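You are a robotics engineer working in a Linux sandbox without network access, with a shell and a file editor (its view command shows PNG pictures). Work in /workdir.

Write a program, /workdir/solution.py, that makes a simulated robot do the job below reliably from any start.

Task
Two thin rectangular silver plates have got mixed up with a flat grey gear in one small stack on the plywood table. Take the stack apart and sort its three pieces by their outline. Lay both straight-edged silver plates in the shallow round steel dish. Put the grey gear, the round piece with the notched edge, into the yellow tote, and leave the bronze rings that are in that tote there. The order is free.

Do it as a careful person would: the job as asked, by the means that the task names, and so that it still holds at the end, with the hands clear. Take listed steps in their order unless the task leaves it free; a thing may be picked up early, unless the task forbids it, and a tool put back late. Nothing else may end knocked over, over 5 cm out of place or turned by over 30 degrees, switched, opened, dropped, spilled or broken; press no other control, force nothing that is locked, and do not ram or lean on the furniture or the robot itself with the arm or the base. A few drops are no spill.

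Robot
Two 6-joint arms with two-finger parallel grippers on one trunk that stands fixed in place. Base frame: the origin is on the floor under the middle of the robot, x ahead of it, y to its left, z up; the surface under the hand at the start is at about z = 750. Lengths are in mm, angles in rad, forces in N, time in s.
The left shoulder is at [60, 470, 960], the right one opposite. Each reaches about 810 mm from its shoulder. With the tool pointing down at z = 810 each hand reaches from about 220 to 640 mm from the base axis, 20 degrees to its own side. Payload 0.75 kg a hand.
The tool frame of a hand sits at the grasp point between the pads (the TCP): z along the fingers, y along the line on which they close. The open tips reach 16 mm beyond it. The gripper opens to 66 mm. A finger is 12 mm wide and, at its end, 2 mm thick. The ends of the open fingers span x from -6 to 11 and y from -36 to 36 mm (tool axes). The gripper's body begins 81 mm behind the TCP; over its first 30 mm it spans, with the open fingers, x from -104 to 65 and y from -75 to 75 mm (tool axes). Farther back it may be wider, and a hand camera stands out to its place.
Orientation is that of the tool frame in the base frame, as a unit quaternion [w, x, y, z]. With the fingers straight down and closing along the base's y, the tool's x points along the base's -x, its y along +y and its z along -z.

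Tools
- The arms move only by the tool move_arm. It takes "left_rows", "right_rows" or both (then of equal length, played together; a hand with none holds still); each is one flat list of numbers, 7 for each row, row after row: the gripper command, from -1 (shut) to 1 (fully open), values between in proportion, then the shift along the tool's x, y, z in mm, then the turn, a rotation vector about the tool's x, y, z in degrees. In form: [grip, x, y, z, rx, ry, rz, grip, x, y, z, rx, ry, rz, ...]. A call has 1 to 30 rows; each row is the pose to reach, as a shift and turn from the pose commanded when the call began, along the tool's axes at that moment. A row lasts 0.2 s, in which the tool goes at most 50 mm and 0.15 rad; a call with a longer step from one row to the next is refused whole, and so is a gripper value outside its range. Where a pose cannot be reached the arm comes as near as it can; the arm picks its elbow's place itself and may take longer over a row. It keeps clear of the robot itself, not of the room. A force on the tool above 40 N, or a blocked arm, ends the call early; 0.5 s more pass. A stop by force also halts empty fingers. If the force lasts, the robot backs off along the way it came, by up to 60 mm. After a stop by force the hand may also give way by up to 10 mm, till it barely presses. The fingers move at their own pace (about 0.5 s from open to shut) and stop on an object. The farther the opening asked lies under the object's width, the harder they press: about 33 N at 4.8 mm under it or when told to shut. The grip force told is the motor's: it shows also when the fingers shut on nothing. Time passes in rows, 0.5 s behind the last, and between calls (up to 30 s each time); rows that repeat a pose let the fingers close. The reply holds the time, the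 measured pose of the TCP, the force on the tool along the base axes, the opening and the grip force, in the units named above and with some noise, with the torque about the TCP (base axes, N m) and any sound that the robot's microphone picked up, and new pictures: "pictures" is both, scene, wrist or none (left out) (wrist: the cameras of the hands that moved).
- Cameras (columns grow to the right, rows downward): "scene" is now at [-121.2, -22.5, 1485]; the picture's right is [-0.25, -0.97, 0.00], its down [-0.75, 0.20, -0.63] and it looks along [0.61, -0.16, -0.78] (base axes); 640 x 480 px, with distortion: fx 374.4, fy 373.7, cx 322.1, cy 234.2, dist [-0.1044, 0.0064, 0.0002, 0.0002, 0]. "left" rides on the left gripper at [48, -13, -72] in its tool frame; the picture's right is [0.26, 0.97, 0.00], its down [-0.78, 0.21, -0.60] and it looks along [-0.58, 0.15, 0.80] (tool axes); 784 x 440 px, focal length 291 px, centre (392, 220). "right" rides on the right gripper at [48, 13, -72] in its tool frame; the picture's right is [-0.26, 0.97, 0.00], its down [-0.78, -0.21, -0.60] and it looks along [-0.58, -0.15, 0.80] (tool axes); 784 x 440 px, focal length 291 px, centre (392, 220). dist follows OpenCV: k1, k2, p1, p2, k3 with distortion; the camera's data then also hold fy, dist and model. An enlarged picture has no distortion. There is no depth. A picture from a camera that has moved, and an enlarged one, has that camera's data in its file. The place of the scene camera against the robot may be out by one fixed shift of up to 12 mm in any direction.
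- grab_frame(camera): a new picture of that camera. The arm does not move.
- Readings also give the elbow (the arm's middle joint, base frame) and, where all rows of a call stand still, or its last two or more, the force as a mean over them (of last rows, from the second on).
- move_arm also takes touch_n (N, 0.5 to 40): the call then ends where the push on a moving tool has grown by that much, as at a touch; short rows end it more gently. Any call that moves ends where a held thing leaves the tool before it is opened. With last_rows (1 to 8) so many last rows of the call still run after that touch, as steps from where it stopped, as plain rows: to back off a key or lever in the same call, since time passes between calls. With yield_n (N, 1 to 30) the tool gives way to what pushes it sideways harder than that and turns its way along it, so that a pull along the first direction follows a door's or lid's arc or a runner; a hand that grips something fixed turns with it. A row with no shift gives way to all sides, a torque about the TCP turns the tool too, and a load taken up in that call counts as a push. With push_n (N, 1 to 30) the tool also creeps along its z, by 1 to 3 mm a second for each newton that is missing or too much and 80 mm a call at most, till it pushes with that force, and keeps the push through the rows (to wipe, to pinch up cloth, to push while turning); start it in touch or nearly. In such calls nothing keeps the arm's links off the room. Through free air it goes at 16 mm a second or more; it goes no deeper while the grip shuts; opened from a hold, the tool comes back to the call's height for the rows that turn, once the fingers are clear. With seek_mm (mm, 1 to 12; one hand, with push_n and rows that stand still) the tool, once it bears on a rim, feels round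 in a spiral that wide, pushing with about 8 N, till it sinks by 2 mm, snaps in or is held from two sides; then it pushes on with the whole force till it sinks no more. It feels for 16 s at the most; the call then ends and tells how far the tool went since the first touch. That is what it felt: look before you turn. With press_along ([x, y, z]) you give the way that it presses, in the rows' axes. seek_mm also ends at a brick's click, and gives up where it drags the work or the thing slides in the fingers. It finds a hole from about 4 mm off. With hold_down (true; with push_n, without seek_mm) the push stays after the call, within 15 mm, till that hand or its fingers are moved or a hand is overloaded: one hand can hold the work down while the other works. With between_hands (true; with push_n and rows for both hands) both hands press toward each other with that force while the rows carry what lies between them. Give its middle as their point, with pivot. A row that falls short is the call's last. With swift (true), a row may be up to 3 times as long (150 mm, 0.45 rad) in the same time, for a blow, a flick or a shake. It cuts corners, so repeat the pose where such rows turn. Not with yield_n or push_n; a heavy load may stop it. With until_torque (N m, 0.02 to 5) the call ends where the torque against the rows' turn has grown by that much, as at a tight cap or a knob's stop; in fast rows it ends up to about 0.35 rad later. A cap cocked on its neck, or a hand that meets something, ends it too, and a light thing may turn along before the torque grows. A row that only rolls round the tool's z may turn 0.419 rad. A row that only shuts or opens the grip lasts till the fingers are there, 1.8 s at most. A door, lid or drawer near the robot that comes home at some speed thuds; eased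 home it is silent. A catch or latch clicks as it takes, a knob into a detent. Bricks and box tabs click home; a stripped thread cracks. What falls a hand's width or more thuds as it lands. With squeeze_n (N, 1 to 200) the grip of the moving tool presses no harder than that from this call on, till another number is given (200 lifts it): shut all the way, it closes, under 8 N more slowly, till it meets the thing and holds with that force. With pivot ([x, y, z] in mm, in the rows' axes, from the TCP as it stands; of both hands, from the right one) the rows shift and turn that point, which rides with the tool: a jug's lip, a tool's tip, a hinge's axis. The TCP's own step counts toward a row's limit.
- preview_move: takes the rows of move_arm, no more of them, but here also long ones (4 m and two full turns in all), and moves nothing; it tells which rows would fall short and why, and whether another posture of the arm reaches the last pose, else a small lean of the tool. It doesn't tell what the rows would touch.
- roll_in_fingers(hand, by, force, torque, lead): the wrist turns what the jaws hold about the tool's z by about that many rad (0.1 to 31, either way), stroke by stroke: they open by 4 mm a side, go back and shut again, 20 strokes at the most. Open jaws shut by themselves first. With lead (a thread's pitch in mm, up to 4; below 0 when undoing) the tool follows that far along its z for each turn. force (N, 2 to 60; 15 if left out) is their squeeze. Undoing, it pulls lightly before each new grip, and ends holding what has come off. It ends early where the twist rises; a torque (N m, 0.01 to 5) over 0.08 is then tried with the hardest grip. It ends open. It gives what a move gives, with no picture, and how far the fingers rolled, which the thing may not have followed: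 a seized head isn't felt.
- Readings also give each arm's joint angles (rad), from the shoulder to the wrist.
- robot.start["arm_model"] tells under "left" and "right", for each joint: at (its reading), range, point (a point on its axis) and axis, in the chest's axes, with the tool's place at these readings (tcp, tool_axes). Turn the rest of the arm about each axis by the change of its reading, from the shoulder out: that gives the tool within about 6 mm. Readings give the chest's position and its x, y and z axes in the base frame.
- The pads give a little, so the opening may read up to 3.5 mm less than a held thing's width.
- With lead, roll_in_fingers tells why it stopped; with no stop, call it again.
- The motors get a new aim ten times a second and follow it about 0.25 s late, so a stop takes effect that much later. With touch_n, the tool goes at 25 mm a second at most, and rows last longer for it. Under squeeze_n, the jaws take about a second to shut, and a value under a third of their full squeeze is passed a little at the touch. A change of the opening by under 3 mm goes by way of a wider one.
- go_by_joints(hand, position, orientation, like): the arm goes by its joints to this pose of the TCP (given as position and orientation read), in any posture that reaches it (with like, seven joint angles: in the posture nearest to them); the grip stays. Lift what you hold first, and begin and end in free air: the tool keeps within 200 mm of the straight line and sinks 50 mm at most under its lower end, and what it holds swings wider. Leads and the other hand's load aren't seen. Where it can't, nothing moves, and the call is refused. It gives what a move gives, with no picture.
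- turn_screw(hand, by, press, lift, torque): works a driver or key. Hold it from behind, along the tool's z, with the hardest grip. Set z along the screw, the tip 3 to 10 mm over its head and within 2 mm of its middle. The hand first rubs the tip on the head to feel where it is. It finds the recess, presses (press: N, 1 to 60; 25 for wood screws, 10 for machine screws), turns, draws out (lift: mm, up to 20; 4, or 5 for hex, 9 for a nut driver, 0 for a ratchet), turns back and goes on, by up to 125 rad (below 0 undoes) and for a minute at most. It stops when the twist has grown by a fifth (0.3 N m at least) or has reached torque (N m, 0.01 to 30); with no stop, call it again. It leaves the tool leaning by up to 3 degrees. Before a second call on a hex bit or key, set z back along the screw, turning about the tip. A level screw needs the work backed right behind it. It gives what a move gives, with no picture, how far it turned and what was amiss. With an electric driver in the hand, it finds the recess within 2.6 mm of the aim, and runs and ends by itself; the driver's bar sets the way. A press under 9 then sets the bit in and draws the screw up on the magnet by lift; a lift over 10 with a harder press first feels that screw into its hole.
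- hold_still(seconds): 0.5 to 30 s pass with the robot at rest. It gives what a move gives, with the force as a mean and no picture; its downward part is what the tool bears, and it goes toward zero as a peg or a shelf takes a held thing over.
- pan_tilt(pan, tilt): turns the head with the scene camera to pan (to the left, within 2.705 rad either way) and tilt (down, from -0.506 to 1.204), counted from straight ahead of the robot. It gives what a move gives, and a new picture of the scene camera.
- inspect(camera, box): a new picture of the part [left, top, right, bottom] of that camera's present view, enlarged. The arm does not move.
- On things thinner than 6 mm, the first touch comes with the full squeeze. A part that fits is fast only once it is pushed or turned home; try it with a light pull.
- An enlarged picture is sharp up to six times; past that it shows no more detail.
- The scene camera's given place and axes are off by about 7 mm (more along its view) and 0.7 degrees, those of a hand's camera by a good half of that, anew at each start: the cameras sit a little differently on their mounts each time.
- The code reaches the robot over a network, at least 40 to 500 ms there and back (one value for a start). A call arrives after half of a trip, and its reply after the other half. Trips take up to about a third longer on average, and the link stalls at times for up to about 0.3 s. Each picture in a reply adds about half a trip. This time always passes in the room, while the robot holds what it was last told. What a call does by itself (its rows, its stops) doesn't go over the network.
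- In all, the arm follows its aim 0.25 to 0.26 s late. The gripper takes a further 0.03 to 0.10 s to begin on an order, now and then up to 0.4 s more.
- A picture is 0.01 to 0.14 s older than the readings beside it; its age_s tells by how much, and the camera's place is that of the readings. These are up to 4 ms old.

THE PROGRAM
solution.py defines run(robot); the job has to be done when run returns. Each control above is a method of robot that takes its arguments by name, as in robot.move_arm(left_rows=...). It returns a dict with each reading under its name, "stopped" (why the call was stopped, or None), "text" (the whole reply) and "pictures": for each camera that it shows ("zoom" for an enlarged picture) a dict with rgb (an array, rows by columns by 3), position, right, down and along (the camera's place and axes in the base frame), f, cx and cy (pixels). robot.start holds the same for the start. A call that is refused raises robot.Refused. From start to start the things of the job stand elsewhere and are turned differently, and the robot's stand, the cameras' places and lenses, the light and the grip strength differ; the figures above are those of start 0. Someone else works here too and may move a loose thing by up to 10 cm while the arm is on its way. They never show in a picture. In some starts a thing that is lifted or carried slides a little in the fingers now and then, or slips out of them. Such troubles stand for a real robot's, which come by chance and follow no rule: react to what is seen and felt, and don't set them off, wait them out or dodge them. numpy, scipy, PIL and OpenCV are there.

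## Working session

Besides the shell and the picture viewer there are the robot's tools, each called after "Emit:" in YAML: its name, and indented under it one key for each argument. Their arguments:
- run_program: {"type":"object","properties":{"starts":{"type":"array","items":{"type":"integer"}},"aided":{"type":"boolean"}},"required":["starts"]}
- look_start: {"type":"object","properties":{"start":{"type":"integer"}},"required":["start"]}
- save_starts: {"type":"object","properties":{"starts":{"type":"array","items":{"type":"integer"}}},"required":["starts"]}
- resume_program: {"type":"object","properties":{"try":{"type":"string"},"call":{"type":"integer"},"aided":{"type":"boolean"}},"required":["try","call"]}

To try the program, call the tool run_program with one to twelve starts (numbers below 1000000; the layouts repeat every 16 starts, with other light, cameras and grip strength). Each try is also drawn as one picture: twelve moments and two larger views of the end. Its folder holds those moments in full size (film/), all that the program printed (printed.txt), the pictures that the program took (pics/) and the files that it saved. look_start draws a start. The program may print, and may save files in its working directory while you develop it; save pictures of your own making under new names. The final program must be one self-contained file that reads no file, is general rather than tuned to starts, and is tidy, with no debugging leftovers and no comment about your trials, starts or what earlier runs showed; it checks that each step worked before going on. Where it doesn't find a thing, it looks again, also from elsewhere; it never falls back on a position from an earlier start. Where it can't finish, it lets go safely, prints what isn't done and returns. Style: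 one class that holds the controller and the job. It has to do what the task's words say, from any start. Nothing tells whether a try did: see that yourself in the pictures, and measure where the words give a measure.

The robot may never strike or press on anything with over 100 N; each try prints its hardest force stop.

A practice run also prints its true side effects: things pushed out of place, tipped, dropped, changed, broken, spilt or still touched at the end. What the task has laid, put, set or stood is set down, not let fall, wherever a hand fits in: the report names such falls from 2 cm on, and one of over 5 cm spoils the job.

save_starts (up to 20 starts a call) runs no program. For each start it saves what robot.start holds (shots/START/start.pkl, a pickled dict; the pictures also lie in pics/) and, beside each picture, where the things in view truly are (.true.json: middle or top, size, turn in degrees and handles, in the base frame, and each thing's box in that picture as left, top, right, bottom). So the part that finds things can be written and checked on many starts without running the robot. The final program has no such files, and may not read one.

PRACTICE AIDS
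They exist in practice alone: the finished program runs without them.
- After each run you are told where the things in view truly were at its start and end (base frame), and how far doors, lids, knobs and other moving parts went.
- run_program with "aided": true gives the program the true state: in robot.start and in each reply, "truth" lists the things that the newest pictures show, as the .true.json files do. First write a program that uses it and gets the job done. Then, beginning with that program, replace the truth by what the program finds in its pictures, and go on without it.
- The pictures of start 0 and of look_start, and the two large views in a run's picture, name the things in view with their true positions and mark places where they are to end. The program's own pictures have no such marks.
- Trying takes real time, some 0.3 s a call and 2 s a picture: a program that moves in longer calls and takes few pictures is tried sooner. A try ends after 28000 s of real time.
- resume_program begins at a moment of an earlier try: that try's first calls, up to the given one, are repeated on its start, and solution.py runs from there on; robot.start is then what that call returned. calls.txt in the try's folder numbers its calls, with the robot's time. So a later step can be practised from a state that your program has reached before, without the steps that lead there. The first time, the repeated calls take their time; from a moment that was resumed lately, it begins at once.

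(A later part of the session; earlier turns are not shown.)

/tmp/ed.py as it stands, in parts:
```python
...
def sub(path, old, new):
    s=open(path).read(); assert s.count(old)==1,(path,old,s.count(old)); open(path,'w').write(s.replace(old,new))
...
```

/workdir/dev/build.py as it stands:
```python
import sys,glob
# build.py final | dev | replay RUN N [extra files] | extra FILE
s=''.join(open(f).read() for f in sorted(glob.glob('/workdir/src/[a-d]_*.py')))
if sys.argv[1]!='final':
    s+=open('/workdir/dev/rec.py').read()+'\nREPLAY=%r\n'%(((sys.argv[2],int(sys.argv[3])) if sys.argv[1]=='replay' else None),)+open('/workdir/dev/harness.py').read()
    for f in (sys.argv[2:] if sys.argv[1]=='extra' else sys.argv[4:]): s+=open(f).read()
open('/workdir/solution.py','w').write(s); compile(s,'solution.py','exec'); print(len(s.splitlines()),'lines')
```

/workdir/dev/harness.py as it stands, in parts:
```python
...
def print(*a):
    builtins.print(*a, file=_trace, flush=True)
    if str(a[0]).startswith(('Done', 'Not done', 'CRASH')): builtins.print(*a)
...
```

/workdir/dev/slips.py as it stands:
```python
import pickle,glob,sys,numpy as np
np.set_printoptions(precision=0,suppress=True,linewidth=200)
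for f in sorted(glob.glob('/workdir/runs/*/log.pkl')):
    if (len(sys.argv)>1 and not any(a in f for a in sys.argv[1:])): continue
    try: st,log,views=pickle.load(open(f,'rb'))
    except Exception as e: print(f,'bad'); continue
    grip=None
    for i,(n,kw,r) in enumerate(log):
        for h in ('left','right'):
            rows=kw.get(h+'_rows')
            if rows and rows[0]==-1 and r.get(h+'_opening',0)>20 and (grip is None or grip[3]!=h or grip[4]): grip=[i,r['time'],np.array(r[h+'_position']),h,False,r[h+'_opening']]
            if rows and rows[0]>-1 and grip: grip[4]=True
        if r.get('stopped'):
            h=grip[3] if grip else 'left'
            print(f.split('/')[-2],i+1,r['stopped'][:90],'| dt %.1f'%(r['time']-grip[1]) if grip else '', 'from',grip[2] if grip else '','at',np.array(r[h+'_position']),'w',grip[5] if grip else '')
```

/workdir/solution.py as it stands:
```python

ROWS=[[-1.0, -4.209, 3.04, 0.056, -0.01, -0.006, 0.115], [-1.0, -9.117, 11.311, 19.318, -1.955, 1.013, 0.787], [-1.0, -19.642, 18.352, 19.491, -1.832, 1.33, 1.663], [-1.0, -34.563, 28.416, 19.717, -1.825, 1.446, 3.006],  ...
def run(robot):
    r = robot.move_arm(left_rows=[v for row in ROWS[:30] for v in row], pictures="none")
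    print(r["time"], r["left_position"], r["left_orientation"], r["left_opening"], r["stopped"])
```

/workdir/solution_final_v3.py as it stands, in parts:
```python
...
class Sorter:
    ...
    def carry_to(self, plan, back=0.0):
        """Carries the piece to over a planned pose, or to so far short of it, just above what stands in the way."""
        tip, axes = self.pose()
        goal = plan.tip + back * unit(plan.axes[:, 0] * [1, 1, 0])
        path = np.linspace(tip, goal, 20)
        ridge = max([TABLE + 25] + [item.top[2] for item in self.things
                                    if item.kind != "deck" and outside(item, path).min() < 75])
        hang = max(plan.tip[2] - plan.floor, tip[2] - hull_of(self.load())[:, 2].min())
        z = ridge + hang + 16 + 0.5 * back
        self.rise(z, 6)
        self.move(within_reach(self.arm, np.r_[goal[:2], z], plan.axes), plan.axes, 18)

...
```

Emit:
resume_program:
  try: "042_start213"
  call: 22

```text
start 213: the program ran to its end; ended at 44 s after 1 calls; force stops 0; side effects: lot plate was let fall 3 cm into its place; picture: runs/053_start213/film.png
truly, at the start (base frame, mm): lot plate middle [290.0, 50.0, 769.0], turned 0.0 degrees; steel parts dish middle [460.0, 137.0, 771.0], turned -105.0 degrees; spur gear middle [290.0, 50.0, 761.0], turned 0.0 degrees; odd parts tote middle [566.0, -89.0, 775.0], turned -54.0 degrees; lot plate middle [290.0, 50.0, 752.0], turned 0.0 degrees; bronze bush middle [502.0, -100.0, 760.0], turned -34.0 degrees; bronze bush middle [542.0, -150.0, 760.0], turned -67.0 degrees; bronze bush middle [545.0, -61.0, 760.0], turned -77.0 degrees; bronze bush middle [587.0, -118.0, 760.0], turned -60.0 degrees; bronze bush middle [594.0, -31.0, 760.0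], turned -30.0 degrees; bronze bush middle [628.0, -81.0, 760.0], turned -69.0 degrees; coil bobbin middle [550.0, 280.0, 768.0], turned 0.0 degrees
truly, at the end (base frame, mm): lot plate middle [375.0, 97.0, 752.0], turned -69.0 degrees; steel parts dish middle [460.0, 137.0, 771.0], turned -105.0 degrees; spur gear middle [290.0, 50.0, 761.0], turned 0.0 degrees; odd parts tote middle [566.0, -89.0, 775.0], turned -54.0 degrees; lot plate middle [290.0, 50.0, 752.0], turned 0.0 degrees; coil bobbin middle [550.0, 280.0, 768.0], turned 0.0 degrees; bronze bush middle [545.0, -61.0, 760.0], turned -77.0 degrees; bronze bush middle [594.0, -31.0, 760.0], turned -30.0 degrees; bronze bush middle [502.0, -100.0, 760.0], turned -34.0 degrees; bronze bush middle [628.0, -81.0, 760.0], turned -69.0 degrees; bronze bush middle [587.0, -118.0, 760.0], turned -60.0 degrees; bronze bush middle [542.0, -150.0, 760.0], turned -67.0 degrees; brake motor middle [838.0, 140.0, 849.0], turned 179.0 degrees; brake motor middle [837.0, 244.0, 849.0], turned -179.0 degrees; brake motor middle [837.0, 36.0, 849.0], turned 180.0 degrees
43.8 [427.9, 157.9, 822.3] [-0.019, 0.122, 0.992, 0.018] 0.2 stopped in row 13 (left hand): the held thing left the tool; the commanded pose is now the measured one
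```

```bash
cd /workdir; cp solution_final_v3.py solution.py; cat runs/042_start208/printed.txt; awk '{printf "%s:%s:%s ", $1,$2,substr($4,1,4)}' runs/042_start208/calls.txt; echo; ls runs/042_start208/pics | grep png | tr '\n' ' '
```

```text
Trying again: the plate slipped out of the fingers
Trying again: stopped in row 1 (right hand): the force on the tool passed its limit at 40 N (the readings are from after the stop); the commanded pose is now the measured one
Trying again: the plate slipped out of the fingers
Done: all three pieces are sorted.
1:0.9:go_b 2:4.8:move 3:5.7:go_b 4:8.7:move 5:10.2:pan_ 6:10.4:insp 7:11.7:insp 8:12.6:insp 9:13.6:insp 10:14.3:insp 11:19.4:move 12:19.5:insp 13:19.9:insp 14:22.8:move 15:22.9:insp 16:25.1:move 17:25.3:insp 18:27.9:move 19:29.9:move 20:33.0:move 21:35.7:move 22:36.6:go_b 23:38.4:move 24:42.9:move 25:44.1:pan_ 26:44.3:insp 27:45.5:insp 28:46.3:insp 29:47.3:insp 30:48.0:insp 31:53.4:move 32:53.5:insp 33:56.4:move 34:56.5:insp 35:58.7:move 36:58.9:insp 37:61.4:move 38:63.5:move 39:66.5:move 40:66.7:insp 41:69.7:move 42:74.4:move 43:74.5:insp 44:74.8:grab 45:78.0:move 46:78.1:grab 47:81.2:move 48:82.3:move 49:83.7:move 50:86.0:move 51:89.3:move 52:90.7:move 53:90.9:insp 54:92.6:move 55:97.5:move 56:98.6:pan_ 57:98.8:insp 58:100.0:insp 59:100.9:insp 60:102.1:insp 61:102.8:insp 62:108.7:move 63:108.9:insp 64:112.6:move 65:112.8:insp 66:115.5:move 67:115.6:insp 68:118.3:move 69:120.3:move 70:123.4:move 71:123.5:insp 72:128.5:move 73:132.8:move 74:132.9:insp 75:133.2:grab 76:139.1:move 77:139.2:grab 78:144.1:move 79:145.2:move 80:146.7:move 81:148.9:move 82:152.0:move 83:153.4:move 84:153.6:insp 85:158.2:move 86:159.3:pan_ 87:159.6:insp 88:160.8:insp 89:161.7:insp 90:163.1:insp 91:163.7:insp 92:168.6:move 93:168.8:insp 94:172.1:move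 95:172.2:insp 96:174.6:move 97:174.7:insp 98:177.3:move 99:178.4:move 100:179.3:move 101:182.0:move 102:182.9:go_b 103:185.2:move 104:189.2:move 105:190.4:pan_ 106:190.6:insp 107:191.8:insp 108:192.7:insp 109:193.9:insp 110:194.6:insp 111:202.0:move 112:205.5:move 113:205.6:insp 114:208.7:move 115:208.8:insp 116:211.0:move 117:211.2:insp 118:213.6:move 119:214.6:move 120:216.7:move 121:219.8:move 122:222.4:move 123:223.3:go_b 124:225.6:move 125:232.3:move 126:236.4:move 127:237.5:pan_ 128:237.8:insp 129:238.9:insp 130:239.8:insp 131:240.9:insp 132:241.5:insp 133:246.7:move 134:246.8:insp 135:250.5:move 136:250.7:insp 137:252.9:move 138:253.0:insp 139:255.6:move 140:256.6:move 141:258.7:move 142:261.8:move 143:261.9:insp 144:265.4:move 145:270.2:move 146:270.4:insp 147:270.7:grab 148:274.4:move 149:274.5:grab 150:277.9:move 151:278.9:move 152:280.4:move 153:282.9:move 154:285.7:move 155:287.2:move 156:287.4:insp 157:292.3:move 158:293.4:pan_ 159:293.7:insp 160:294.8:insp 161:295.6:insp 162:296.9:insp 
000_left.png 000_right.png 000_scene.png 006_scene.png 007_zoom.png 008_zoom.png 009_zoom.png 010_zoom.png 011_zoom.png 014_zoom.png 015_zoom.png 017_zoom.png 020_zoom.png 030_scene.png 031_zoom.png 032_zoom.png 033_zoom.png 034_zoom.png 035_zoom.png 038_zoom.png 040_zoom.png 043_zoom.png 048_zoom.png 052_zoom.png 053_right.png 055_right.png 064_zoom.png 068_scene.png 069_zoom.png 070_zoom.png 071_zoom.png 072_zoom.png 073_zoom.png 076_zoom.png 078_zoom.png 081_zoom.png 086_zoom.png 090_zoom.png 091_right.png 093_right.png 102_zoom.png 104_scene.png 105_zoom.png 106_zoom.png 107_zoom.png 108_zoom.png 109_zoom.png 112_zoom.png 114_zoom.png 116_zoom.png 126_scene.png 127_zoom.png 128_zoom.png 129_zoom.png 130_zoom.png 131_zoom.png 135_zoom.png 137_zoom.png 139_zoom.png 151_scene.png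 152_zoom.png 153_zoom.png 154_zoom.png 155_zoom.png 156_zoom.png 158_zoom.png 161_zoom.png 163_zoom.png 168_zoom.png 172_zoom.png 173_right.png 175_right.png 183_zoom.png 185_scene.png 186_zoom.png 187_zoom.png 188_zoom.png 189_zoom.png 
```

View /workdir/runs/042_start208/film.png

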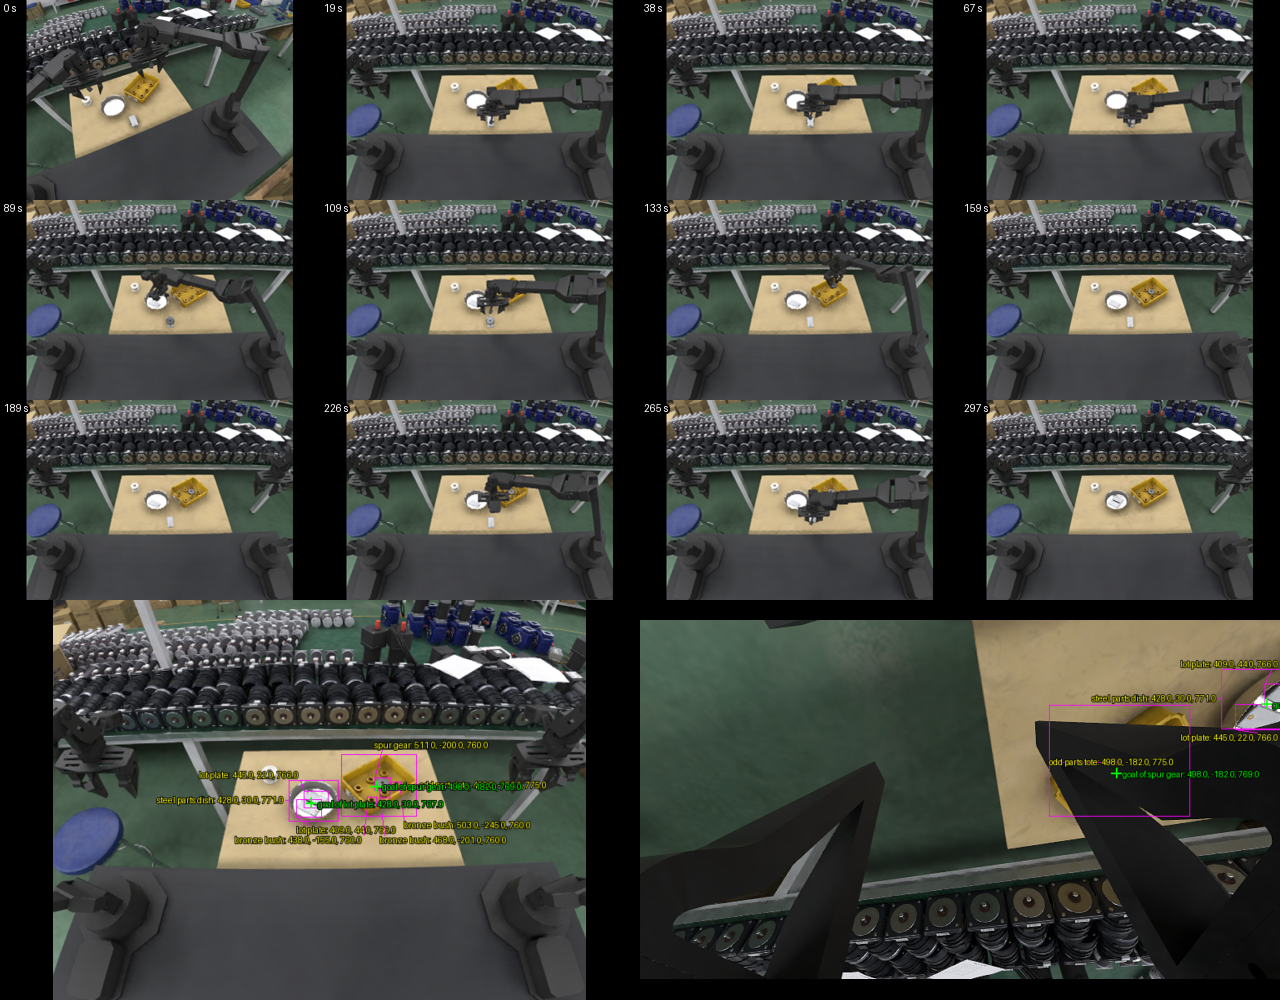

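```bash
cd /workdir; cat > solution.py <<'E'
def run(robot):
    s = robot.start
    print([s.get(k) for k in ("time", "right_position", "right_orientation", "right_opening", "right_grasp_force", "right_contact_force", "right_wrist_torque", "stopped")])
    r = robot.grab_frame(camera="right")
E
```

```text
(no output)
```

Emit:
resume_program:
  try: "042_start208"
  call: 98

```text
start 208: the program ran to its end; ended at 178 s after 1 calls; force stops 0; side effects: none; picture: runs/054_start208/film.png
truly, at the start (base frame, mm): lot plate middle [290.0, -50.0, 769.0], turned 0.0 degrees; steel parts dish middle [430.0, 30.0, 771.0], turned 0.0 degrees; spur gear middle [290.0, -50.0, 761.0], turned 0.0 degrees; odd parts tote middle [498.0, -182.0, 775.0], turned -147.0 degrees; lot plate middle [290.0, -50.0, 752.0], turned 0.0 degrees; coil bobbin middle [550.0, 180.0, 768.0], turned 0.0 degrees; bronze bush middle [438.0, -156.0, 760.0], turned -160.0 degrees; bronze bush middle [468.0, -201.0, 760.0], turned -152.0 degrees; bronze bush middle [490.0, -117.0, 760.0], turned -127.0 degrees; bronze bush middle [503.0, -245.0, 760.0], turned -162.0 degrees; bronze bush middle [527.0, -163.0, 760.0], turned -170.0 degrees; bronze bush middle [555.0, -213.0, 760.0], turned -123.0 degrees
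truly, at the end (base frame, mm): lot plate middle [410.0, 43.0, 766.0], turned 59.0 degrees; steel parts dish middle [428.0, 30.0, 771.0], turned 0.0 degrees; spur gear middle [511.0, -200.0, 760.0], turned 24.0 degrees; odd parts tote middle [498.0, -182.0, 775.0], turned -147.0 degrees; lot plate middle [290.0, -50.0, 752.0], turned 0.0 degrees; bronze bush middle [438.0, -155.0, 760.0], turned -160.0 degrees; bronze bush middle [490.0, -117.0, 760.0], turned -127.0 degrees; bronze bush middle [468.0, -201.0, 760.0], turned -152.0 degrees; bronze bush middle [527.0, -163.0, 760.0], turned -170.0 degrees; bronze bush middle [503.0, -245.0, 760.0], turned -162.0 degrees; bronze bush middle [555.0, -213.0, 760.0], turned -123.0 degrees; coil bobbin middle [550.0, 180.0, 768.0], turned 0.0 degrees
[177.3, [266.1, -52.7, 768.3], [0.036, 0.022, 0.999, 0.005], 51.0, 0.0, [-6.1, -7.9, 11.3], [-0.26, 0.2, 0.1], None]
```

Emit:
resume_program:
  try: "042_start208"
  call: 99

```text
start 208: the program ran to its end; ended at 179 s after 1 calls; force stops 0; side effects: none; picture: runs/055_start208/film.png
truly, at the start (base frame, mm): lot plate middle [290.0, -50.0, 769.0], turned 0.0 degrees; steel parts dish middle [430.0, 30.0, 771.0], turned 0.0 degrees; spur gear middle [290.0, -50.0, 761.0], turned 0.0 degrees; odd parts tote middle [498.0, -182.0, 775.0], turned -147.0 degrees; lot plate middle [290.0, -50.0, 752.0], turned 0.0 degrees; coil bobbin middle [550.0, 180.0, 768.0], turned 0.0 degrees; bronze bush middle [438.0, -156.0, 760.0], turned -160.0 degrees; bronze bush middle [468.0, -201.0, 760.0], turned -152.0 degrees; bronze bush middle [490.0, -117.0, 760.0], turned -127.0 degrees; bronze bush middle [503.0, -245.0, 760.0], turned -162.0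 degrees; bronze bush middle [527.0, -163.0, 760.0], turned -170.0 degrees; bronze bush middle [555.0, -213.0, 760.0], turned -123.0 degrees
truly, at the end (base frame, mm): lot plate middle [410.0, 43.0, 766.0], turned 59.0 degrees; steel parts dish middle [428.0, 30.0, 771.0], turned 0.0 degrees; spur gear middle [511.0, -200.0, 760.0], turned 24.0 degrees; odd parts tote middle [498.0, -182.0, 775.0], turned -147.0 degrees; lot plate middle [290.0, -50.0, 752.0], turned 0.0 degrees; bronze bush middle [490.0, -117.0, 760.0], turned -127.0 degrees; bronze bush middle [468.0, -201.0, 760.0], turned -152.0 degrees; bronze bush middle [527.0, -163.0, 760.0], turned -170.0 degrees; bronze bush middle [503.0, -245.0, 760.0], turned -162.0 degrees; bronze bush middle [555.0, -213.0, 760.0], turned -123.0 degrees; coil bobbin middle [550.0, 180.0, 768.0], turned 0.0 degrees
[178.4, [266.2, -52.5, 768.3], [0.036, 0.021, 0.999, 0.006], 51.0, 0.0, [-4.8, -5.5, 10.0], [-0.03, 0.11, 0.13], None]
```

Emit:
resume_program:
  try: "042_start208"
  call: 100

```text
start 208: the program ran to its end; ended at 180 s after 1 calls; force stops 1, the hardest at 40 N; side effects: none; picture: runs/056_start208/film.png
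truly, at the start (base frame, mm): lot plate middle [290.0, -50.0, 769.0], turned 0.0 degrees; steel parts dish middle [430.0, 30.0, 771.0], turned 0.0 degrees; spur gear middle [290.0, -50.0, 761.0], turned 0.0 degrees; odd parts tote middle [498.0, -182.0, 775.0], turned -147.0 degrees; lot plate middle [290.0, -50.0, 752.0], turned 0.0 degrees; coil bobbin middle [550.0, 180.0, 768.0], turned 0.0 degrees; bronze bush middle [438.0, -156.0, 760.0], turned -160.0 degrees; bronze bush middle [468.0, -201.0, 760.0], turned -152.0 degrees; bronze bush middle [490.0, -117.0, 760.0], turned -127.0 degrees; bronze bush middle [503.0, -245.0, 760.0], turned -162.0 degrees; bronze bush middle [527.0, -163.0, 760.0], turned -170.0 degrees; bronze bush middle [555.0, -213.0, 760.0], turned -123.0 degrees
truly, at the end (base frame, mm): lot plate middle [410.0, 43.0, 766.0], turned 59.0 degrees; steel parts dish middle [428.0, 30.0, 771.0], turned 0.0 degrees; spur gear middle [511.0, -200.0, 760.0], turned 24.0 degrees; odd parts tote middle [498.0, -182.0, 775.0], turned -147.0 degrees; lot plate middle [291.0, -50.0, 752.0], turned 1.0 degrees; bronze bush middle [490.0, -117.0, 760.0], turned -127.0 degrees; bronze bush middle [468.0, -201.0, 760.0], turned -152.0 degrees; bronze bush middle [527.0, -163.0, 760.0], turned -170.0 degrees; bronze bush middle [503.0, -245.0, 760.0], turned -162.0 degrees; bronze bush middle [555.0, -213.0, 760.0], turned -123.0 degrees; coil bobbin middle [550.0, 180.0, 768.0], turned 0.0 degrees
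[179.3, [266.7, -52.6, 768.5], [0.037, 0.022, 0.999, 0.006], 38.8, 0.1, [-2.2, -4.7, -0.7], [0.25, -0.1, 0.04], 'stopped in row 1 (right hand): the force on the tool passed its limit at 40 N (the readings are from after the stop); the commanded pose is now the measured one']
```

```bash
cd /workdir; cp solution_final_v3.py solution.py; cat src/a_head.py
```

```text
"""Sorts a stack of two plates and a gear: the plates into the steel dish, the gear into the yellow tote.

The scene camera tells what lies where. The hand camera then measures each piece and each container
just before the fingers go down. Lengths are in mm, angles in rad.
"""
import itertools
from types import SimpleNamespace

import cv2
import numpy as np
from scipy import ndimage as ndi
from scipy.optimize import least_squares, minimize
from scipy.spatial.transform import Rotation

HANDS = ("left", "right")
JOINTS = [0, 1, 3, 4, 5, 6]
UP = np.array([0.0, 0.0, 1.0])
DOWN = np.diag([-1.0, 1.0, -1.0])
TIP = np.array([1.35, 0.0, 16.0])
OPEN = 66.0
HAND_LENGTH = 216.0
HOVER = 840.0
TABLE = 750.0
DECK_EDGE = 190.0
CORNERS = np.array([[1, 1, 0], [-1, 1, 0], [-1, -1, 0], [1, -1, 0]]) / 2
PLATE_FACE = np.array([68.0, 34.6, 0.0])
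GEAR_RADII = np.array([20.3, 23.6])
GEAR_BORE = 4.9
RING_RADII = (7.2, 13.4)

# Each kind is a rounded rectangle: half sides of its core, radius round that, height.
SHAPES = {"plate": (35, 18, 0, 5), "gear": (0, 0, 24, 12), "ring": (0, 0, 14, 12), "dish": (0, 0, 75, 42),
          "tote": (70, 95, 6, 50), "other": (0, 0, 32, 45), "deck": (200, 600, 0, 80)}
# Containers: thickness of the wall at the rim, its inward slope, height of the floor.
HOLLOWS = {"dish": (3, 0.43, 13.5), "tote": (6, 0.06, 4)}
WALLS = ("dish", "tote", "deck", "other")
HOMES = {"plate": "dish", "gear": "tote"}
COUNTS = {"plate": 2, "gear": 1}
WIDTHS = {"plate": (31.5, 38.0), "gear": (39.0, 49.5)}
GRIP_DEPTHS = {"plate": 9.5, "gear": 11.0}
IMPOSSIBLE = 100.0
FAIR = {"plate": 0.55, "gear": 0.35}
SURE = {"plate": 0.68, "gear": 0.45}
SPANS = {"dish": 58, "tote": 88}
SLIDE = 42.0
ROUNDS = 24
TRIES = 5
```

```bash
cd /workdir; python3 dev/slips.py 2>/dev/null | grep -a "left the tool" | sed 's/the held thing left the tool; the commanded pose is now the.*|/|/; s/stopped in //; s/ hand)//' | cut -c1-120 | tail -60; cat /tmp/nudge.py
```

```text
007_start11 22 row 9 (left: | dt 2.4 from [295.  -1. 784.] at [294.   1. 810.] w 34.8
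007_start13 25 row 1 (left: | dt 3.8 from [292. -54. 785.] at [291. -49. 813.] w 34.9
007_start5 22 row 10 (left: | dt 3.3 from [302.  55. 782.] at [299.  58. 813.] w 35.1
008_start5 20 row 1 (left: | dt 13.8 from [302.  54. 782.] at [299.  60. 801.] w 34.9
012_start0 297 row 12 (right: the held thing left the tool; the commanded pose is now th | dt 3.4 from [349. -24. 772.] 
012_start12 49 row 13 (right: the held thing left the tool; the commanded pose is now th | dt 8.1 from [338.  47. 769.] 
012_start12 73 row 11 (right: the held thing left the tool; the commanded pose is now th | dt 10.5 from [337.  36. 771.]
012_start12 144 row 12 (left: | dt 3.3 from [318.  33. 767.] at [316.  33. 792.] w 34.9
014_start0 49 row 12 (left: | dt 3.6 from [406.  17. 783.] at [403.  18. 804.] w 34.9
014_start0 101 row 12 (right: the held thing left the tool; the commanded pose is now th | dt 3.7 from [295. -48. 775.] 
014_start0 148 row 9 (right: | dt 7.7 from [297. -45. 774.] at [295. -45. 834.] w 43.9
014_start0 227 row 12 (right: the held thing left the tool; the commanded pose is now th | dt 3.2 from [334. -92. 769.] 
014_start12 22 row 7 (left: | dt 6.3 from [314.  40. 777.] at [314.  39. 826.] w 34.9
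014_start12 71 row 12 (right: the held thing left the tool; the commanded pose is now th | dt 3.2 from [341.  51. 770.] 
014_start12 91 row 12 (right: the held thing left the tool; the commanded pose is now th | dt 3.2 from [336.  47. 771.] 
014_start12 113 row 11 (right: the held thing left the tool; the commanded pose is now th | dt 8.5 from [338.  46. 772.]
014_start12 142 row 16 (right: the held thing left the tool; the commanded pose is now th | dt 11.6 from [332.  48. 770.
015_start122 41 row 12 (right: the held thing left the tool; the commanded pose is now th | dt 3.5 from [315. -49. 779.]
015_start122 91 row 15 (left: | dt 10.4 from [305. -55. 780.] at [340. 110. 832.] w 34.9
015_start122 131 row 13 (right: the held thing left the tool; the commanded pose is now th | dt 12.1 from [343. -48. 773
015_start122 153 row 10 (right: the held thing left the tool; the commanded pose is now th | dt 7.9 from [368. -94. 768.
016_start12 20 row 12 (left: | dt 3.3 from [315.  41. 776.] at [315.  40. 803.] w 34.7
016_start12 64 row 8 (left: | dt 6.6 from [304.  44. 775.] at [304.  46. 824.] w 34.6
016_start12 143 row 13 (right: the held thing left the tool; the commanded pose is now th | dt 11.5 from [338.  48. 767.
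017_start3 110 row 10 (left: | dt 7.4 from [269.  50. 765.] at [266.  52. 822.] w 35.0
018_start124 88 row 16 (left: | dt 9.5 from [314.  39. 766.] at [465. 122. 822.] w 34.6
018_start124 112 row 12 (left: | dt 9.0 from [379. 103. 767.] at [496. 146. 814.] w 35.0
018_start128 53 row 9 (right: | dt 8.2 from [294. -50. 774.] at [295. -50. 834.] w 47.5
026_start0 20 row 12 (right: the held thing left the tool; the commanded pose is now th | dt 3.1 from [266. -52. 779.] a
026_start0 39 row 12 (right: the held thing left the tool; the commanded pose is now th | dt 3.6 from [266. -52. 779.] a
026_start0 282 row 9 (left: | dt 6.7 from [277. -51. 770.] at [273. -49. 823.] w 34.7
026_start13 50 row 10 (right: the held thing left the tool; the commanded pose is now th | dt 8.3 from [292. -42. 770.] 
026_start13 109 row 8 (left: | dt 9.6 from [272. -52. 768.] at [307.  26. 827.] w 34.8
026_start13 227 row 10 (left: | dt 6.8 from [272. -12. 768.] at [269. -10. 825.] w 34.9
026_start3 182 row 26 (left: | dt 13.7 from [378. 113. 767.] at [329. 235. 835.] w 34.9
026_start5 52 row 10 (right: the held thing left the tool; the commanded pose is now th | dt 7.8 from [298.  37. 772.] a
027_start142 23 row 13 (left: | dt 8.6 from [268.   0. 778.] at [308. 126. 829.] w 35.0
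027_start142 45 row 12 (right: the held thing left the tool; the commanded pose is now th | dt 3.3 from [293.   3. 776.]
027_start142 136 row 10 (left: | dt 6.3 from [267.   0. 768.] at [264.   3. 821.] w 35.3
027_start145 86 row 9 (left: | dt 6.2 from [265.  46. 768.] at [268.  49. 825.] w 35.0
027_start146 23 row 15 (left: | dt 9.8 from [319.  49. 778.] at [405. 210. 826.] w 34.9
030_start158 116 row 10 (right: the held thing left the tool; the commanded pose is now th | dt 8.5 from [226.   7. 767.
030_start169 52 row 12 (left: | dt 5.8 from [294.  96. 774.] at [226.  78. 800.] w 46.9
030_start169 108 row 12 (left: | dt 5.5 from [286.  92. 770.] at [219.  82. 796.] w 35.0
031_start152 176 row 10 (right: the held thing left the tool; the commanded pose is now th | dt 2.6 from [242.  28. 768.
031_start161 24 row 6 (left: | dt 6.6 from [268.  41. 781.] at [269.  42. 825.] w 35.3
031_start163 20 row 12 (left: | dt 3.3 from [269.  50. 775.] at [269.  50. 804.] w 34.7
031_start163 183 row 16 (left: | dt 11.3 from [220. 142. 767.] at [321. 108. 834.] w 44.0
031_start165 54 row 11 (right: the held thing left the tool; the commanded pose is now th | dt 5.8 from [299.  38. 774.]
031_start165 76 row 12 (right: the held thing left the tool; the commanded pose is now th | dt 3.7 from [255.  40. 773.]
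031_start165 167 row 12 (left: | dt 3.8 from [250.  58. 766.] at [248.  59. 792.] w 35.2
033_start152 112 row 12 (left: | dt 3.0 from [220.  82. 767.] at [219.  83. 796.] w 47.5
033_start163 55 row 10 (right: the held thing left the tool; the commanded pose is now th | dt 3.6 from [285.  57. 776.]
033_start163 152 row 30 (left: | dt 13.1 from [232.  74. 765.] at [323. 236. 826.] w 34.9
033_start164 84 row 14 (left: | dt 10.4 from [277.  66. 764.] at [330. 208. 827.] w 35.0
034_start0 175 row 12 (left: | dt 2.9 from [326.  17. 771.] at [326.  18. 798.] w 34.8
034_start5 53 row 1 (right: | dt 6.1 from [301.  39. 775.] at [301.  42. 805.] w 47.3
037_start185 101 row 10 (left: | dt 6.6 from [325.  41. 770.] at [326.  43. 833.] w 34.9
037_start191 86 row 10 (left: | dt 6.6 from [322.  53. 764.] at [318.  57. 824.] w 35.3
038_start3 52 row 12 (right: the held thing left the tool; the commanded pose is now th | dt 3.6 from [283.  53. 770.] a
import re,glob,sys,numpy as np
for r in sys.argv[1:]:
    out={'tote':[],'dish':[]}
    for f in sorted(glob.glob(f'runs/{r}_*/trace.txt')):
        L=[l for l in open(f,errors='ignore') if ' survey ' in l]
        for k in out:
            P=[np.array([float(x) for x in re.search(rf'<{k} \[([^\]]*)\]',l)[1].split()]) for l in L]
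            out[k].append(round(float(np.linalg.norm(P[-1]-P[0])),1))
    print(r,out)
```

```bash
cd /workdir; python3 - <<'E'
exec(open('/tmp/ed.py').read().split("sub(A,")[0])
sub(D, '''        """Carries the piece to over a planned pose, or to so far short of it, just above what stands in the way."""
''', '''        """Carries the piece to over a planned pose, or to so far short of it, just above what stands in the way.

        It goes slowly, because the hand runs on for a moment after a slip and could shove a container with the piece.
        """
''')
sub(D, "np.r_[goal[:2], z], plan.axes), plan.axes, 18)", "np.r_[goal[:2], z], plan.axes), plan.axes, 10)")
E
python3 dev/build.py final; diff solution.py solution_final_v3.py; awk 'length>120' solution.py | wc -l
```

```text
1385 lines
1257,1260c1257
<         """Carries the piece to over a planned pose, or to so far short of it, just above what stands in the way.
< 
<         It goes slowly, because the hand runs on for a moment after a slip and could shove a container with the piece.
<         """
---
>         """Carries the piece to over a planned pose, or to so far short of it, just above what stands in the way."""
1269c1266
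<         self.move(within_reach(self.arm, np.r_[goal[:2], z], plan.axes), plan.axes, 10)
---
>         self.move(within_reach(self.arm, np.r_[goal[:2], z], plan.axes), plan.axes, 18)
0
```

Emit:
run_program:
  starts: [220,221,222,223,224,225,226,227,228,229,230,231]

```text
start 220: the program ran to its end; ended at 181 s after 107 calls; force stops 0; side effects: none; picture: runs/057_start220/film.png
truly, at the start (base frame, mm): lot plate middle [340.0, 50.0, 769.0], turned 0.0 degrees; steel parts dish middle [516.0, 142.0, 771.0], turned 82.0 degrees; spur gear middle [340.0, 50.0, 761.0], turned 0.0 degrees; odd parts tote middle [452.0, -123.0, 775.0], turned -17.0 degrees; lot plate middle [340.0, 50.0, 752.0], turned 0.0 degrees; bronze bush middle [407.0, -170.0, 760.0], turned 3.0 degrees; bronze bush middle [419.0, -113.0, 760.0], turned -40.0 degrees; bronze bush middle [470.0, -186.0, 760.0], turned -30.0 degrees; bronze bush middle [486.0, -133.0, 760.0], turned -23.0 degrees; bronze bush middle [439.0, -59.0, 760.0], turned 7.0 degrees; bronze bush middle [497.0, -79.0, 760.0], turned -32.0 degrees; coil bobbin middle [600.0, 280.0, 768.0], turned 0.0 degrees
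truly, at the end (base frame, mm): lot plate middle [519.0, 164.0, 766.0], turned -16.0 degrees; steel parts dish middle [516.0, 142.0, 771.0], turned 82.0 degrees; spur gear middle [460.0, -101.0, 760.0], turned -18.0 degrees; odd parts tote middle [452.0, -123.0, 775.0], turned -17.0 degrees; lot plate middle [511.0, 119.0, 766.0], turned -14.0 degrees; bronze bush middle [407.0, -170.0, 760.0], turned 3.0 degrees; bronze bush middle [470.0, -186.0, 760.0], turned -30.0 degrees
Done: all three pieces are sorted.

start 221: the program ran to its end; ended at 608 s after 266 calls; force stops 0; side effects: lot plate was let fall 5 cm into its place; picture: runs/057_start221/film.png
truly, at the start (base frame, mm): lot plate middle [290.0, -50.0, 769.0], turned 0.0 degrees; steel parts dish middle [371.0, 108.0, 771.0], turned 90.0 degrees; spur gear middle [290.0, -50.0, 761.0], turned 0.0 degrees; odd parts tote middle [519.0, -139.0, 775.0], turned 110.0 degrees; lot plate middle [290.0, -50.0, 752.0], turned 0.0 degrees; bronze bush middle [457.0, -129.0, 760.0], turned 95.0 degrees; bronze bush middle [476.0, -187.0, 760.0], turned 134.0 degrees; bronze bush middle [507.0, -106.0, 760.0], turned 104.0 degrees; bronze bush middle [531.0, -172.0, 760.0], turned 87.0 degrees; bronze bush middle [559.0, -87.0, 760.0], turned 97.0 degrees; bronze bush middle [584.0, -147.0, 760.0], turned 130.0 degrees; coil bobbin middle [550.0, 180.0, 768.0], turned 0.0 degrees
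truly, at the end (base frame, mm): lot plate middle [363.0, 87.0, 766.0], turned -17.0 degrees; steel parts dish middle [371.0, 108.0, 771.0], turned 90.0 degrees; spur gear middle [499.0, -146.0, 760.0], turned 30.0 degrees; odd parts tote middle [519.0, -138.0, 775.0], turned 110.0 degrees; lot plate middle [350.0, 36.0, 752.0], turned -39.0 degrees; bronze bush middle [476.0, -186.0, 760.0], turned 134.0 degrees
Trying again: the plate slipped out of the fingers
Trying again: the fingertips did not come to rest on the plate
Not done: 1 plate not seen laid in the dish

start 222: the program ran to its end; ended at 212 s after 106 calls; force stops 0; side effects: none; picture: runs/057_start222/film.png
truly, at the start (base frame, mm): lot plate middle [290.0, 0.0, 769.0], turned 0.0 degrees; steel parts dish middle [357.0, 205.0, 771.0], turned -4.0 degrees; spur gear middle [290.0, 0.0, 761.0], turned 0.0 degrees; odd parts tote middle [453.0, -145.0, 775.0], turned -110.0 degrees; lot plate middle [290.0, 0.0, 752.0], turned 0.0 degrees; bronze bush middle [409.0, -98.0, 760.0], turned -90.0 degrees; bronze bush middle [389.0, -159.0, 760.0], turned -123.0 degrees; bronze bush middle [465.0, -112.0, 760.0], turned -133.0 degrees; bronze bush middle [441.0, -178.0, 760.0], turned -116.0 degrees; bronze bush middle [517.0, -136.0, 760.0], turned -87.0 degrees; bronze bush middle [494.0, -193.0, 760.0], turned -125.0 degrees; coil bobbin middle [550.0, 230.0, 768.0], turned 0.0 degrees
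truly, at the end (base frame, mm): lot plate middle [352.0, 179.0, 766.0], turned -12.0 degrees; steel parts dish middle [357.0, 205.0, 771.0], turned -5.0 degrees; spur gear middle [476.0, -153.0, 760.0], turned 65.0 degrees; odd parts tote middle [454.0, -145.0, 775.0], turned -110.0 degrees; lot plate middle [366.0, 224.0, 766.0], turned -22.0 degrees; bronze bush middle [390.0, -159.0, 760.0], turned -123.0 degrees; bronze bush middle [441.0, -178.0, 760.0], turned -116.0 degrees
Done: all three pieces are sorted.

start 223: the program ran to its end; ended at 178 s after 107 calls; force stops 0; side effects: none; picture: runs/057_start223/film.png
truly, at the start (base frame, mm): lot plate middle [340.0, 50.0, 769.0], turned 0.0 degrees; steel parts dish middle [474.0, 257.0, 771.0], turned -78.0 degrees; spur gear middle [340.0, 50.0, 761.0], turned 0.0 degrees; odd parts tote middle [589.0, -147.0, 775.0], turned -84.0 degrees; lot plate middle [340.0, 50.0, 752.0], turned 0.0 degrees; bronze bush middle [528.0, -124.0, 760.0], turned -64.0 degrees; bronze bush middle [538.0, -187.0, 760.0], turned -98.0 degrees; coil bobbin middle [600.0, 280.0, 768.0], turned 0.0 degrees; bronze bush middle [586.0, -112.0, 760.0], turned -107.0 degrees; bronze bush middle [592.0, -182.0, 760.0], turned -90.0 degrees; bronze bush middle [643.0, -111.0, 760.0], turned -61.0 degrees; bronze bush middle [647.0, -172.0, 760.0], turned -99.0 degrees
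truly, at the end (base frame, mm): lot plate middle [470.0, 235.0, 766.0], turned -11.0 degrees; steel parts dish middle [474.0, 257.0, 771.0], turned -77.0 degrees; spur gear middle [562.0, -148.0, 760.0], turned 7.0 degrees; odd parts tote middle [589.0, -146.0, 775.0], turned -85.0 degrees; lot plate middle [479.0, 277.0, 766.0], turned -12.0 degrees
Done: all three pieces are sorted.

start 224: the program ran to its end; ended at 191 s after 105 calls; force stops 0; side effects: none; picture: runs/057_start224/film.png
truly, at the start (base frame, mm): lot plate middle [290.0, -50.0, 769.0], turned 0.0 degrees; steel parts dish middle [430.0, 30.0, 771.0], turned 0.0 degrees; spur gear middle [290.0, -50.0, 761.0], turned 0.0 degrees; odd parts tote middle [498.0, -182.0, 775.0], turned -147.0 degrees; lot plate middle [290.0, -50.0, 752.0], turned 0.0 degrees; coil bobbin middle [550.0, 180.0, 768.0], turned 0.0 degrees; bronze bush middle [438.0, -156.0, 760.0], turned -160.0 degrees; bronze bush middle [468.0, -201.0, 760.0], turned -152.0 degrees; bronze bush middle [490.0, -117.0, 760.0], turned -127.0 degrees; bronze bush middle [503.0, -245.0, 760.0], turned -162.0 degrees; bronze bush middle [527.0, -163.0, 760.0], turned -170.0 degrees; bronze bush middle [555.0, -213.0, 760.0], turned -123.0 degrees
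truly, at the end (base frame, mm): lot plate middle [445.0, 15.0, 766.0], turned 43.0 degrees; steel parts dish middle [430.0, 30.0, 771.0], turned 0.0 degrees; spur gear middle [513.0, -203.0, 760.0], turned 31.0 degrees; odd parts tote middle [499.0, -183.0, 775.0], turned -147.0 degrees; lot plate middle [414.0, 47.0, 766.0], turned 41.0 degrees; bronze bush middle [503.0, -245.0, 760.0], turned -162.0 degrees; bronze bush middle [469.0, -202.0, 760.0], turned -152.0 degrees; bronze bush middle [439.0, -156.0, 760.0], turned -160.0 degrees
Done: all three pieces are sorted.

start 225: the program ran to its end; ended at 222 s after 128 calls; force stops 0; side effects: none; picture: runs/057_start225/film.png
truly, at the start (base frame, mm): lot plate middle [290.0, 50.0, 769.0], turned 0.0 degrees; steel parts dish middle [407.0, 230.0, 771.0], turned 22.0 degrees; spur gear middle [290.0, 50.0, 761.0], turned 0.0 degrees; odd parts tote middle [430.0, -169.0, 775.0], turned 13.0 degrees; lot plate middle [290.0, 50.0, 752.0], turned 0.0 degrees; bronze bush middle [388.0, -120.0, 760.0], turned 36.0 degrees; bronze bush middle [396.0, -177.0, 760.0], turned -10.0 degrees; bronze bush middle [448.0, -109.0, 760.0], turned -2.0 degrees; bronze bush middle [465.0, -161.0, 760.0], turned 7.0 degrees; bronze bush middle [414.0, -232.0, 760.0], turned 33.0 degrees; bronze bush middle [476.0, -215.0, 760.0], turned 0.0 degrees; coil bobbin middle [550.0, 280.0, 768.0], turned 0.0 degrees
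truly, at the end (base frame, mm): lot plate middle [401.0, 207.0, 766.0], turned -13.0 degrees; steel parts dish middle [407.0, 230.0, 771.0], turned 23.0 degrees; spur gear middle [422.0, -147.0, 760.0], turned 8.0 degrees; odd parts tote middle [430.0, -169.0, 775.0], turned 13.0 degrees; lot plate middle [413.0, 251.0, 766.0], turned -13.0 degrees; bronze bush middle [414.0, -232.0, 760.0], turned 33.0 degrees; bronze bush middle [396.0, -176.0, 760.0], turned -10.0 degrees; bronze bush middle [476.0, -215.0, 760.0], turned 0.0 degrees; coil bobbin middle [550.0, 280.0, 768.0], turned 0.0 degrees; bronze bush middle [388.0, -120.0, 760.0], turned 36.0 degrees
Trying again: the gear slipped out of the fingers
Done: all three pieces are sorted.

start 226: the program ran to its end; ended at 192 s after 111 calls; force stops 0; side effects: none; picture: runs/057_start226/film.png
truly, at the start (base frame, mm): lot plate middle [340.0, 50.0, 769.0], turned 0.0 degrees; steel parts dish middle [448.0, 232.0, 771.0], turned 58.0 degrees; spur gear middle [340.0, 50.0, 761.0], turned 0.0 degrees; odd parts tote middle [576.0, -73.0, 775.0], turned 114.0 degrees; lot plate middle [340.0, 50.0, 752.0], turned 0.0 degrees; bronze bush middle [513.0, -67.0, 760.0], turned 99.0 degrees; bronze bush middle [536.0, -124.0, 760.0], turned 137.0 degrees; bronze bush middle [562.0, -41.0, 760.0], turned 108.0 degrees; bronze bush middle [590.0, -105.0, 760.0], turned 91.0 degrees; bronze bush middle [612.0, -19.0, 760.0], turned 101.0 degrees; bronze bush middle [641.0, -76.0, 760.0], turned 134.0 degrees; coil bobbin middle [600.0, 280.0, 768.0], turned 0.0 degrees
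truly, at the end (base frame, mm): lot plate middle [442.0, 211.0, 766.0], turned -14.0 degrees; steel parts dish middle [448.0, 232.0, 771.0], turned 57.0 degrees; spur gear middle [554.0, -84.0, 760.0], turned 27.0 degrees; odd parts tote middle [577.0, -74.0, 775.0], turned 114.0 degrees; lot plate middle [455.0, 253.0, 766.0], turned -17.0 degrees
Done: all three pieces are sorted.

start 227: the program ran to its end; ended at 214 s after 109 calls; force stops 0; side effects: none; picture: runs/057_start227/film.png
truly, at the start (base frame, mm): lot plate middle [290.0, 50.0, 769.0], turned 0.0 degrees; steel parts dish middle [353.0, 234.0, 771.0], turned -40.0 degrees; spur gear middle [290.0, 50.0, 761.0], turned 0.0 degrees; odd parts tote middle [560.0, -20.0, 775.0], turned 144.0 degrees; lot plate middle [290.0, 50.0, 752.0], turned 0.0 degrees; bronze bush middle [503.0, -47.0, 760.0], turned 129.0 degrees; bronze bush middle [531.0, 1.0, 760.0], turned 139.0 degrees; bronze bush middle [551.0, -84.0, 760.0], turned 168.0 degrees; bronze bush middle [563.0, 45.0, 760.0], turned 131.0 degrees; bronze bush middle [588.0, -40.0, 760.0], turned 121.0 degrees; bronze bush middle [618.0, 10.0, 760.0], turned 164.0 degrees; coil bobbin middle [550.0, 280.0, 768.0], turned 0.0 degrees
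truly, at the end (base frame, mm): lot plate middle [349.0, 209.0, 766.0], turned -12.0 degrees; steel parts dish middle [353.0, 234.0, 771.0], turned -39.0 degrees; spur gear middle [545.0, -46.0, 760.0], turned 57.0 degrees; odd parts tote middle [560.0, -20.0, 775.0], turned 144.0 degrees; lot plate middle [358.0, 255.0, 766.0], turned -9.0 degrees; coil bobbin middle [550.0, 280.0, 768.0], turned 0.0 degrees
Done: all three pieces are sorted.

start 228: the program ran to its end; ended at 265 s after 131 calls; force stops 0; side effects: none; picture: runs/057_start228/film.png
truly, at the start (base frame, mm): lot plate middle [290.0, 50.0, 769.0], turned 0.0 degrees; steel parts dish middle [382.0, 265.0, 771.0], turned -169.0 degrees; spur gear middle [290.0, 50.0, 761.0], turned 0.0 degrees; odd parts tote middle [370.0, -117.0, 775.0], turned -163.0 degrees; lot plate middle [290.0, 50.0, 752.0], turned 0.0 degrees; bronze bush middle [320.0, -75.0, 760.0], turned -176.0 degrees; coil bobbin middle [550.0, 280.0, 768.0], turned 0.0 degrees; bronze bush middle [380.0, -53.0, 760.0], turned -143.0 degrees; bronze bush middle [336.0, -127.0, 760.0], turned -168.0 degrees; bronze bush middle [403.0, -107.0, 760.0], turned 175.0 degrees; bronze bush middle [357.0, -178.0, 760.0], turned -178.0 degrees; bronze bush middle [416.0, -162.0, 760.0], turned -139.0 degrees
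truly, at the end (base frame, mm): lot plate middle [376.0, 239.0, 766.0], turned -11.0 degrees; steel parts dish middle [382.0, 265.0, 771.0], turned -169.0 degrees; spur gear middle [362.0, -94.0, 760.0], turned 29.0 degrees; odd parts tote middle [370.0, -117.0, 775.0], turned -163.0 degrees; lot plate middle [388.0, 289.0, 766.0], turned -15.0 degrees; bronze bush middle [357.0, -179.0, 760.0], turned -178.0 degrees; bronze bush middle [336.0, -127.0, 760.0], turned -168.0 degrees; bronze bush middle [416.0, -162.0, 760.0], turned -139.0 degrees; coil bobbin middle [550.0, 280.0, 768.0], turned 0.0 degrees
Trying again: the plate is not where it was
Done: all three pieces are sorted.

start 229: the program ran to its end; ended at 258 s after 131 calls; force stops 0; side effects: none; picture: runs/057_start229/film.png
truly, at the start (base frame, mm): lot plate middle [290.0, 50.0, 769.0], turned 0.0 degrees; steel parts dish middle [460.0, 137.0, 771.0], turned -105.0 degrees; spur gear middle [290.0, 50.0, 761.0], turned 0.0 degrees; odd parts tote middle [566.0, -89.0, 775.0], turned -54.0 degrees; lot plate middle [290.0, 50.0, 752.0], turned 0.0 degrees; bronze bush middle [502.0, -100.0, 760.0], turned -34.0 degrees; bronze bush middle [542.0, -150.0, 760.0], turned -67.0 degrees; bronze bush middle [545.0, -61.0, 760.0], turned -77.0 degrees; bronze bush middle [587.0, -118.0, 760.0], turned -60.0 degrees; coil bobbin middle [550.0, 280.0, 768.0], turned 0.0 degrees; bronze bush middle [594.0, -31.0, 760.0], turned -30.0 degrees; bronze bush middle [628.0, -81.0, 760.0], turned -69.0 degrees
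truly, at the end (base frame, mm): lot plate middle [453.0, 116.0, 766.0], turned -17.0 degrees; steel parts dish middle [460.0, 136.0, 771.0], turned -104.0 degrees; spur gear middle [546.0, -102.0, 760.0], turned 28.0 degrees; odd parts tote middle [565.0, -88.0, 775.0], turned -54.0 degrees; lot plate middle [467.0, 158.0, 766.0], turned -17.0 degrees; coil bobbin middle [550.0, 280.0, 768.0], turned 0.0 degrees
Trying again: the plate slipped out of the fingers
Done: all three pieces are sorted.

start 230: the program ran to its end; ended at 195 s after 104 calls; force stops 0; side effects: none; picture: runs/057_start230/film.png
truly, at the start (base frame, mm): lot plate middle [340.0, -50.0, 769.0], turned 0.0 degrees; steel parts dish middle [440.0, 95.0, 771.0], turned 123.0 degrees; spur gear middle [340.0, -50.0, 761.0], turned 0.0 degrees; odd parts tote middle [442.0, -244.0, 775.0], turned -163.0 degrees; lot plate middle [340.0, -50.0, 752.0], turned 0.0 degrees; bronze bush middle [392.0, -202.0, 760.0], turned -176.0 degrees; bronze bush middle [408.0, -254.0, 760.0], turned -169.0 degrees; bronze bush middle [429.0, -305.0, 760.0], turned -178.0 degrees; bronze bush middle [453.0, -180.0, 760.0], turned -143.0 degrees; bronze bush middle [475.0, -234.0, 760.0], turned 174.0 degrees; bronze bush middle [488.0, -290.0, 760.0], turned -139.0 degrees; coil bobbin middle [600.0, 180.0, 768.0], turned 0.0 degrees
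truly, at the end (base frame, mm): lot plate middle [461.0, 84.0, 766.0], turned 56.0 degrees; steel parts dish middle [443.0, 93.0, 771.0], turned 121.0 degrees; spur gear middle [451.0, -268.0, 760.0], turned 18.0 degrees; odd parts tote middle [442.0, -244.0, 775.0], turned -163.0 degrees; lot plate middle [431.0, 113.0, 769.0], turned 45.0 degrees; bronze bush middle [429.0, -305.0, 760.0], turned -178.0 degrees; bronze bush middle [408.0, -254.0, 760.0], turned -169.0 degrees; bronze bush middle [392.0, -202.0, 760.0], turned -176.0 degrees; bronze bush middle [488.0, -290.0, 760.0], turned -139.0 degrees; bronze bush middle [475.0, -234.0, 760.0], turned 174.0 degrees; bronze bush middle [453.0, -180.0, 760.0], turned -143.0 degrees
Done: all three pieces are sorted.

start 231: the program ran to its end; ended at 247 s after 131 calls; force stops 0; side effects: none; picture: runs/057_start231/film.png
truly, at the start (base frame, mm): lot plate middle [290.0, -50.0, 769.0], turned 0.0 degrees; steel parts dish middle [347.0, 113.0, 771.0], turned -150.0 degrees; spur gear middle [290.0, -50.0, 761.0], turned 0.0 degrees; odd parts tote middle [570.0, -205.0, 775.0], turned -29.0 degrees; lot plate middle [290.0, -50.0, 752.0], turned 0.0 degrees; coil bobbin middle [550.0, 180.0, 768.0], turned 0.0 degrees; bronze bush middle [517.0, -242.0, 760.0], turned -9.0 degrees; bronze bush middle [540.0, -188.0, 760.0], turned -52.0 degrees; bronze bush middle [571.0, -140.0, 760.0], turned -5.0 degrees; bronze bush middle [574.0, -270.0, 760.0], turned -42.0 degrees; bronze bush middle [601.0, -222.0, 760.0], turned -34.0 degrees; bronze bush middle [623.0, -171.0, 760.0], turned -44.0 degrees
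truly, at the end (base frame, mm): lot plate middle [356.0, 131.0, 766.0], turned -16.0 degrees; steel parts dish middle [347.0, 112.0, 771.0], turned -150.0 degrees; spur gear middle [582.0, -185.0, 760.0], turned -12.0 degrees; odd parts tote middle [569.0, -208.0, 775.0], turned -29.0 degrees; lot plate middle [340.0, 88.0, 766.0], turned 165.0 degrees; bronze bush middle [516.0, -244.0, 760.0], turned -9.0 degrees
Trying again: the plate is not where it was
Done: all three pieces are sorted.
```

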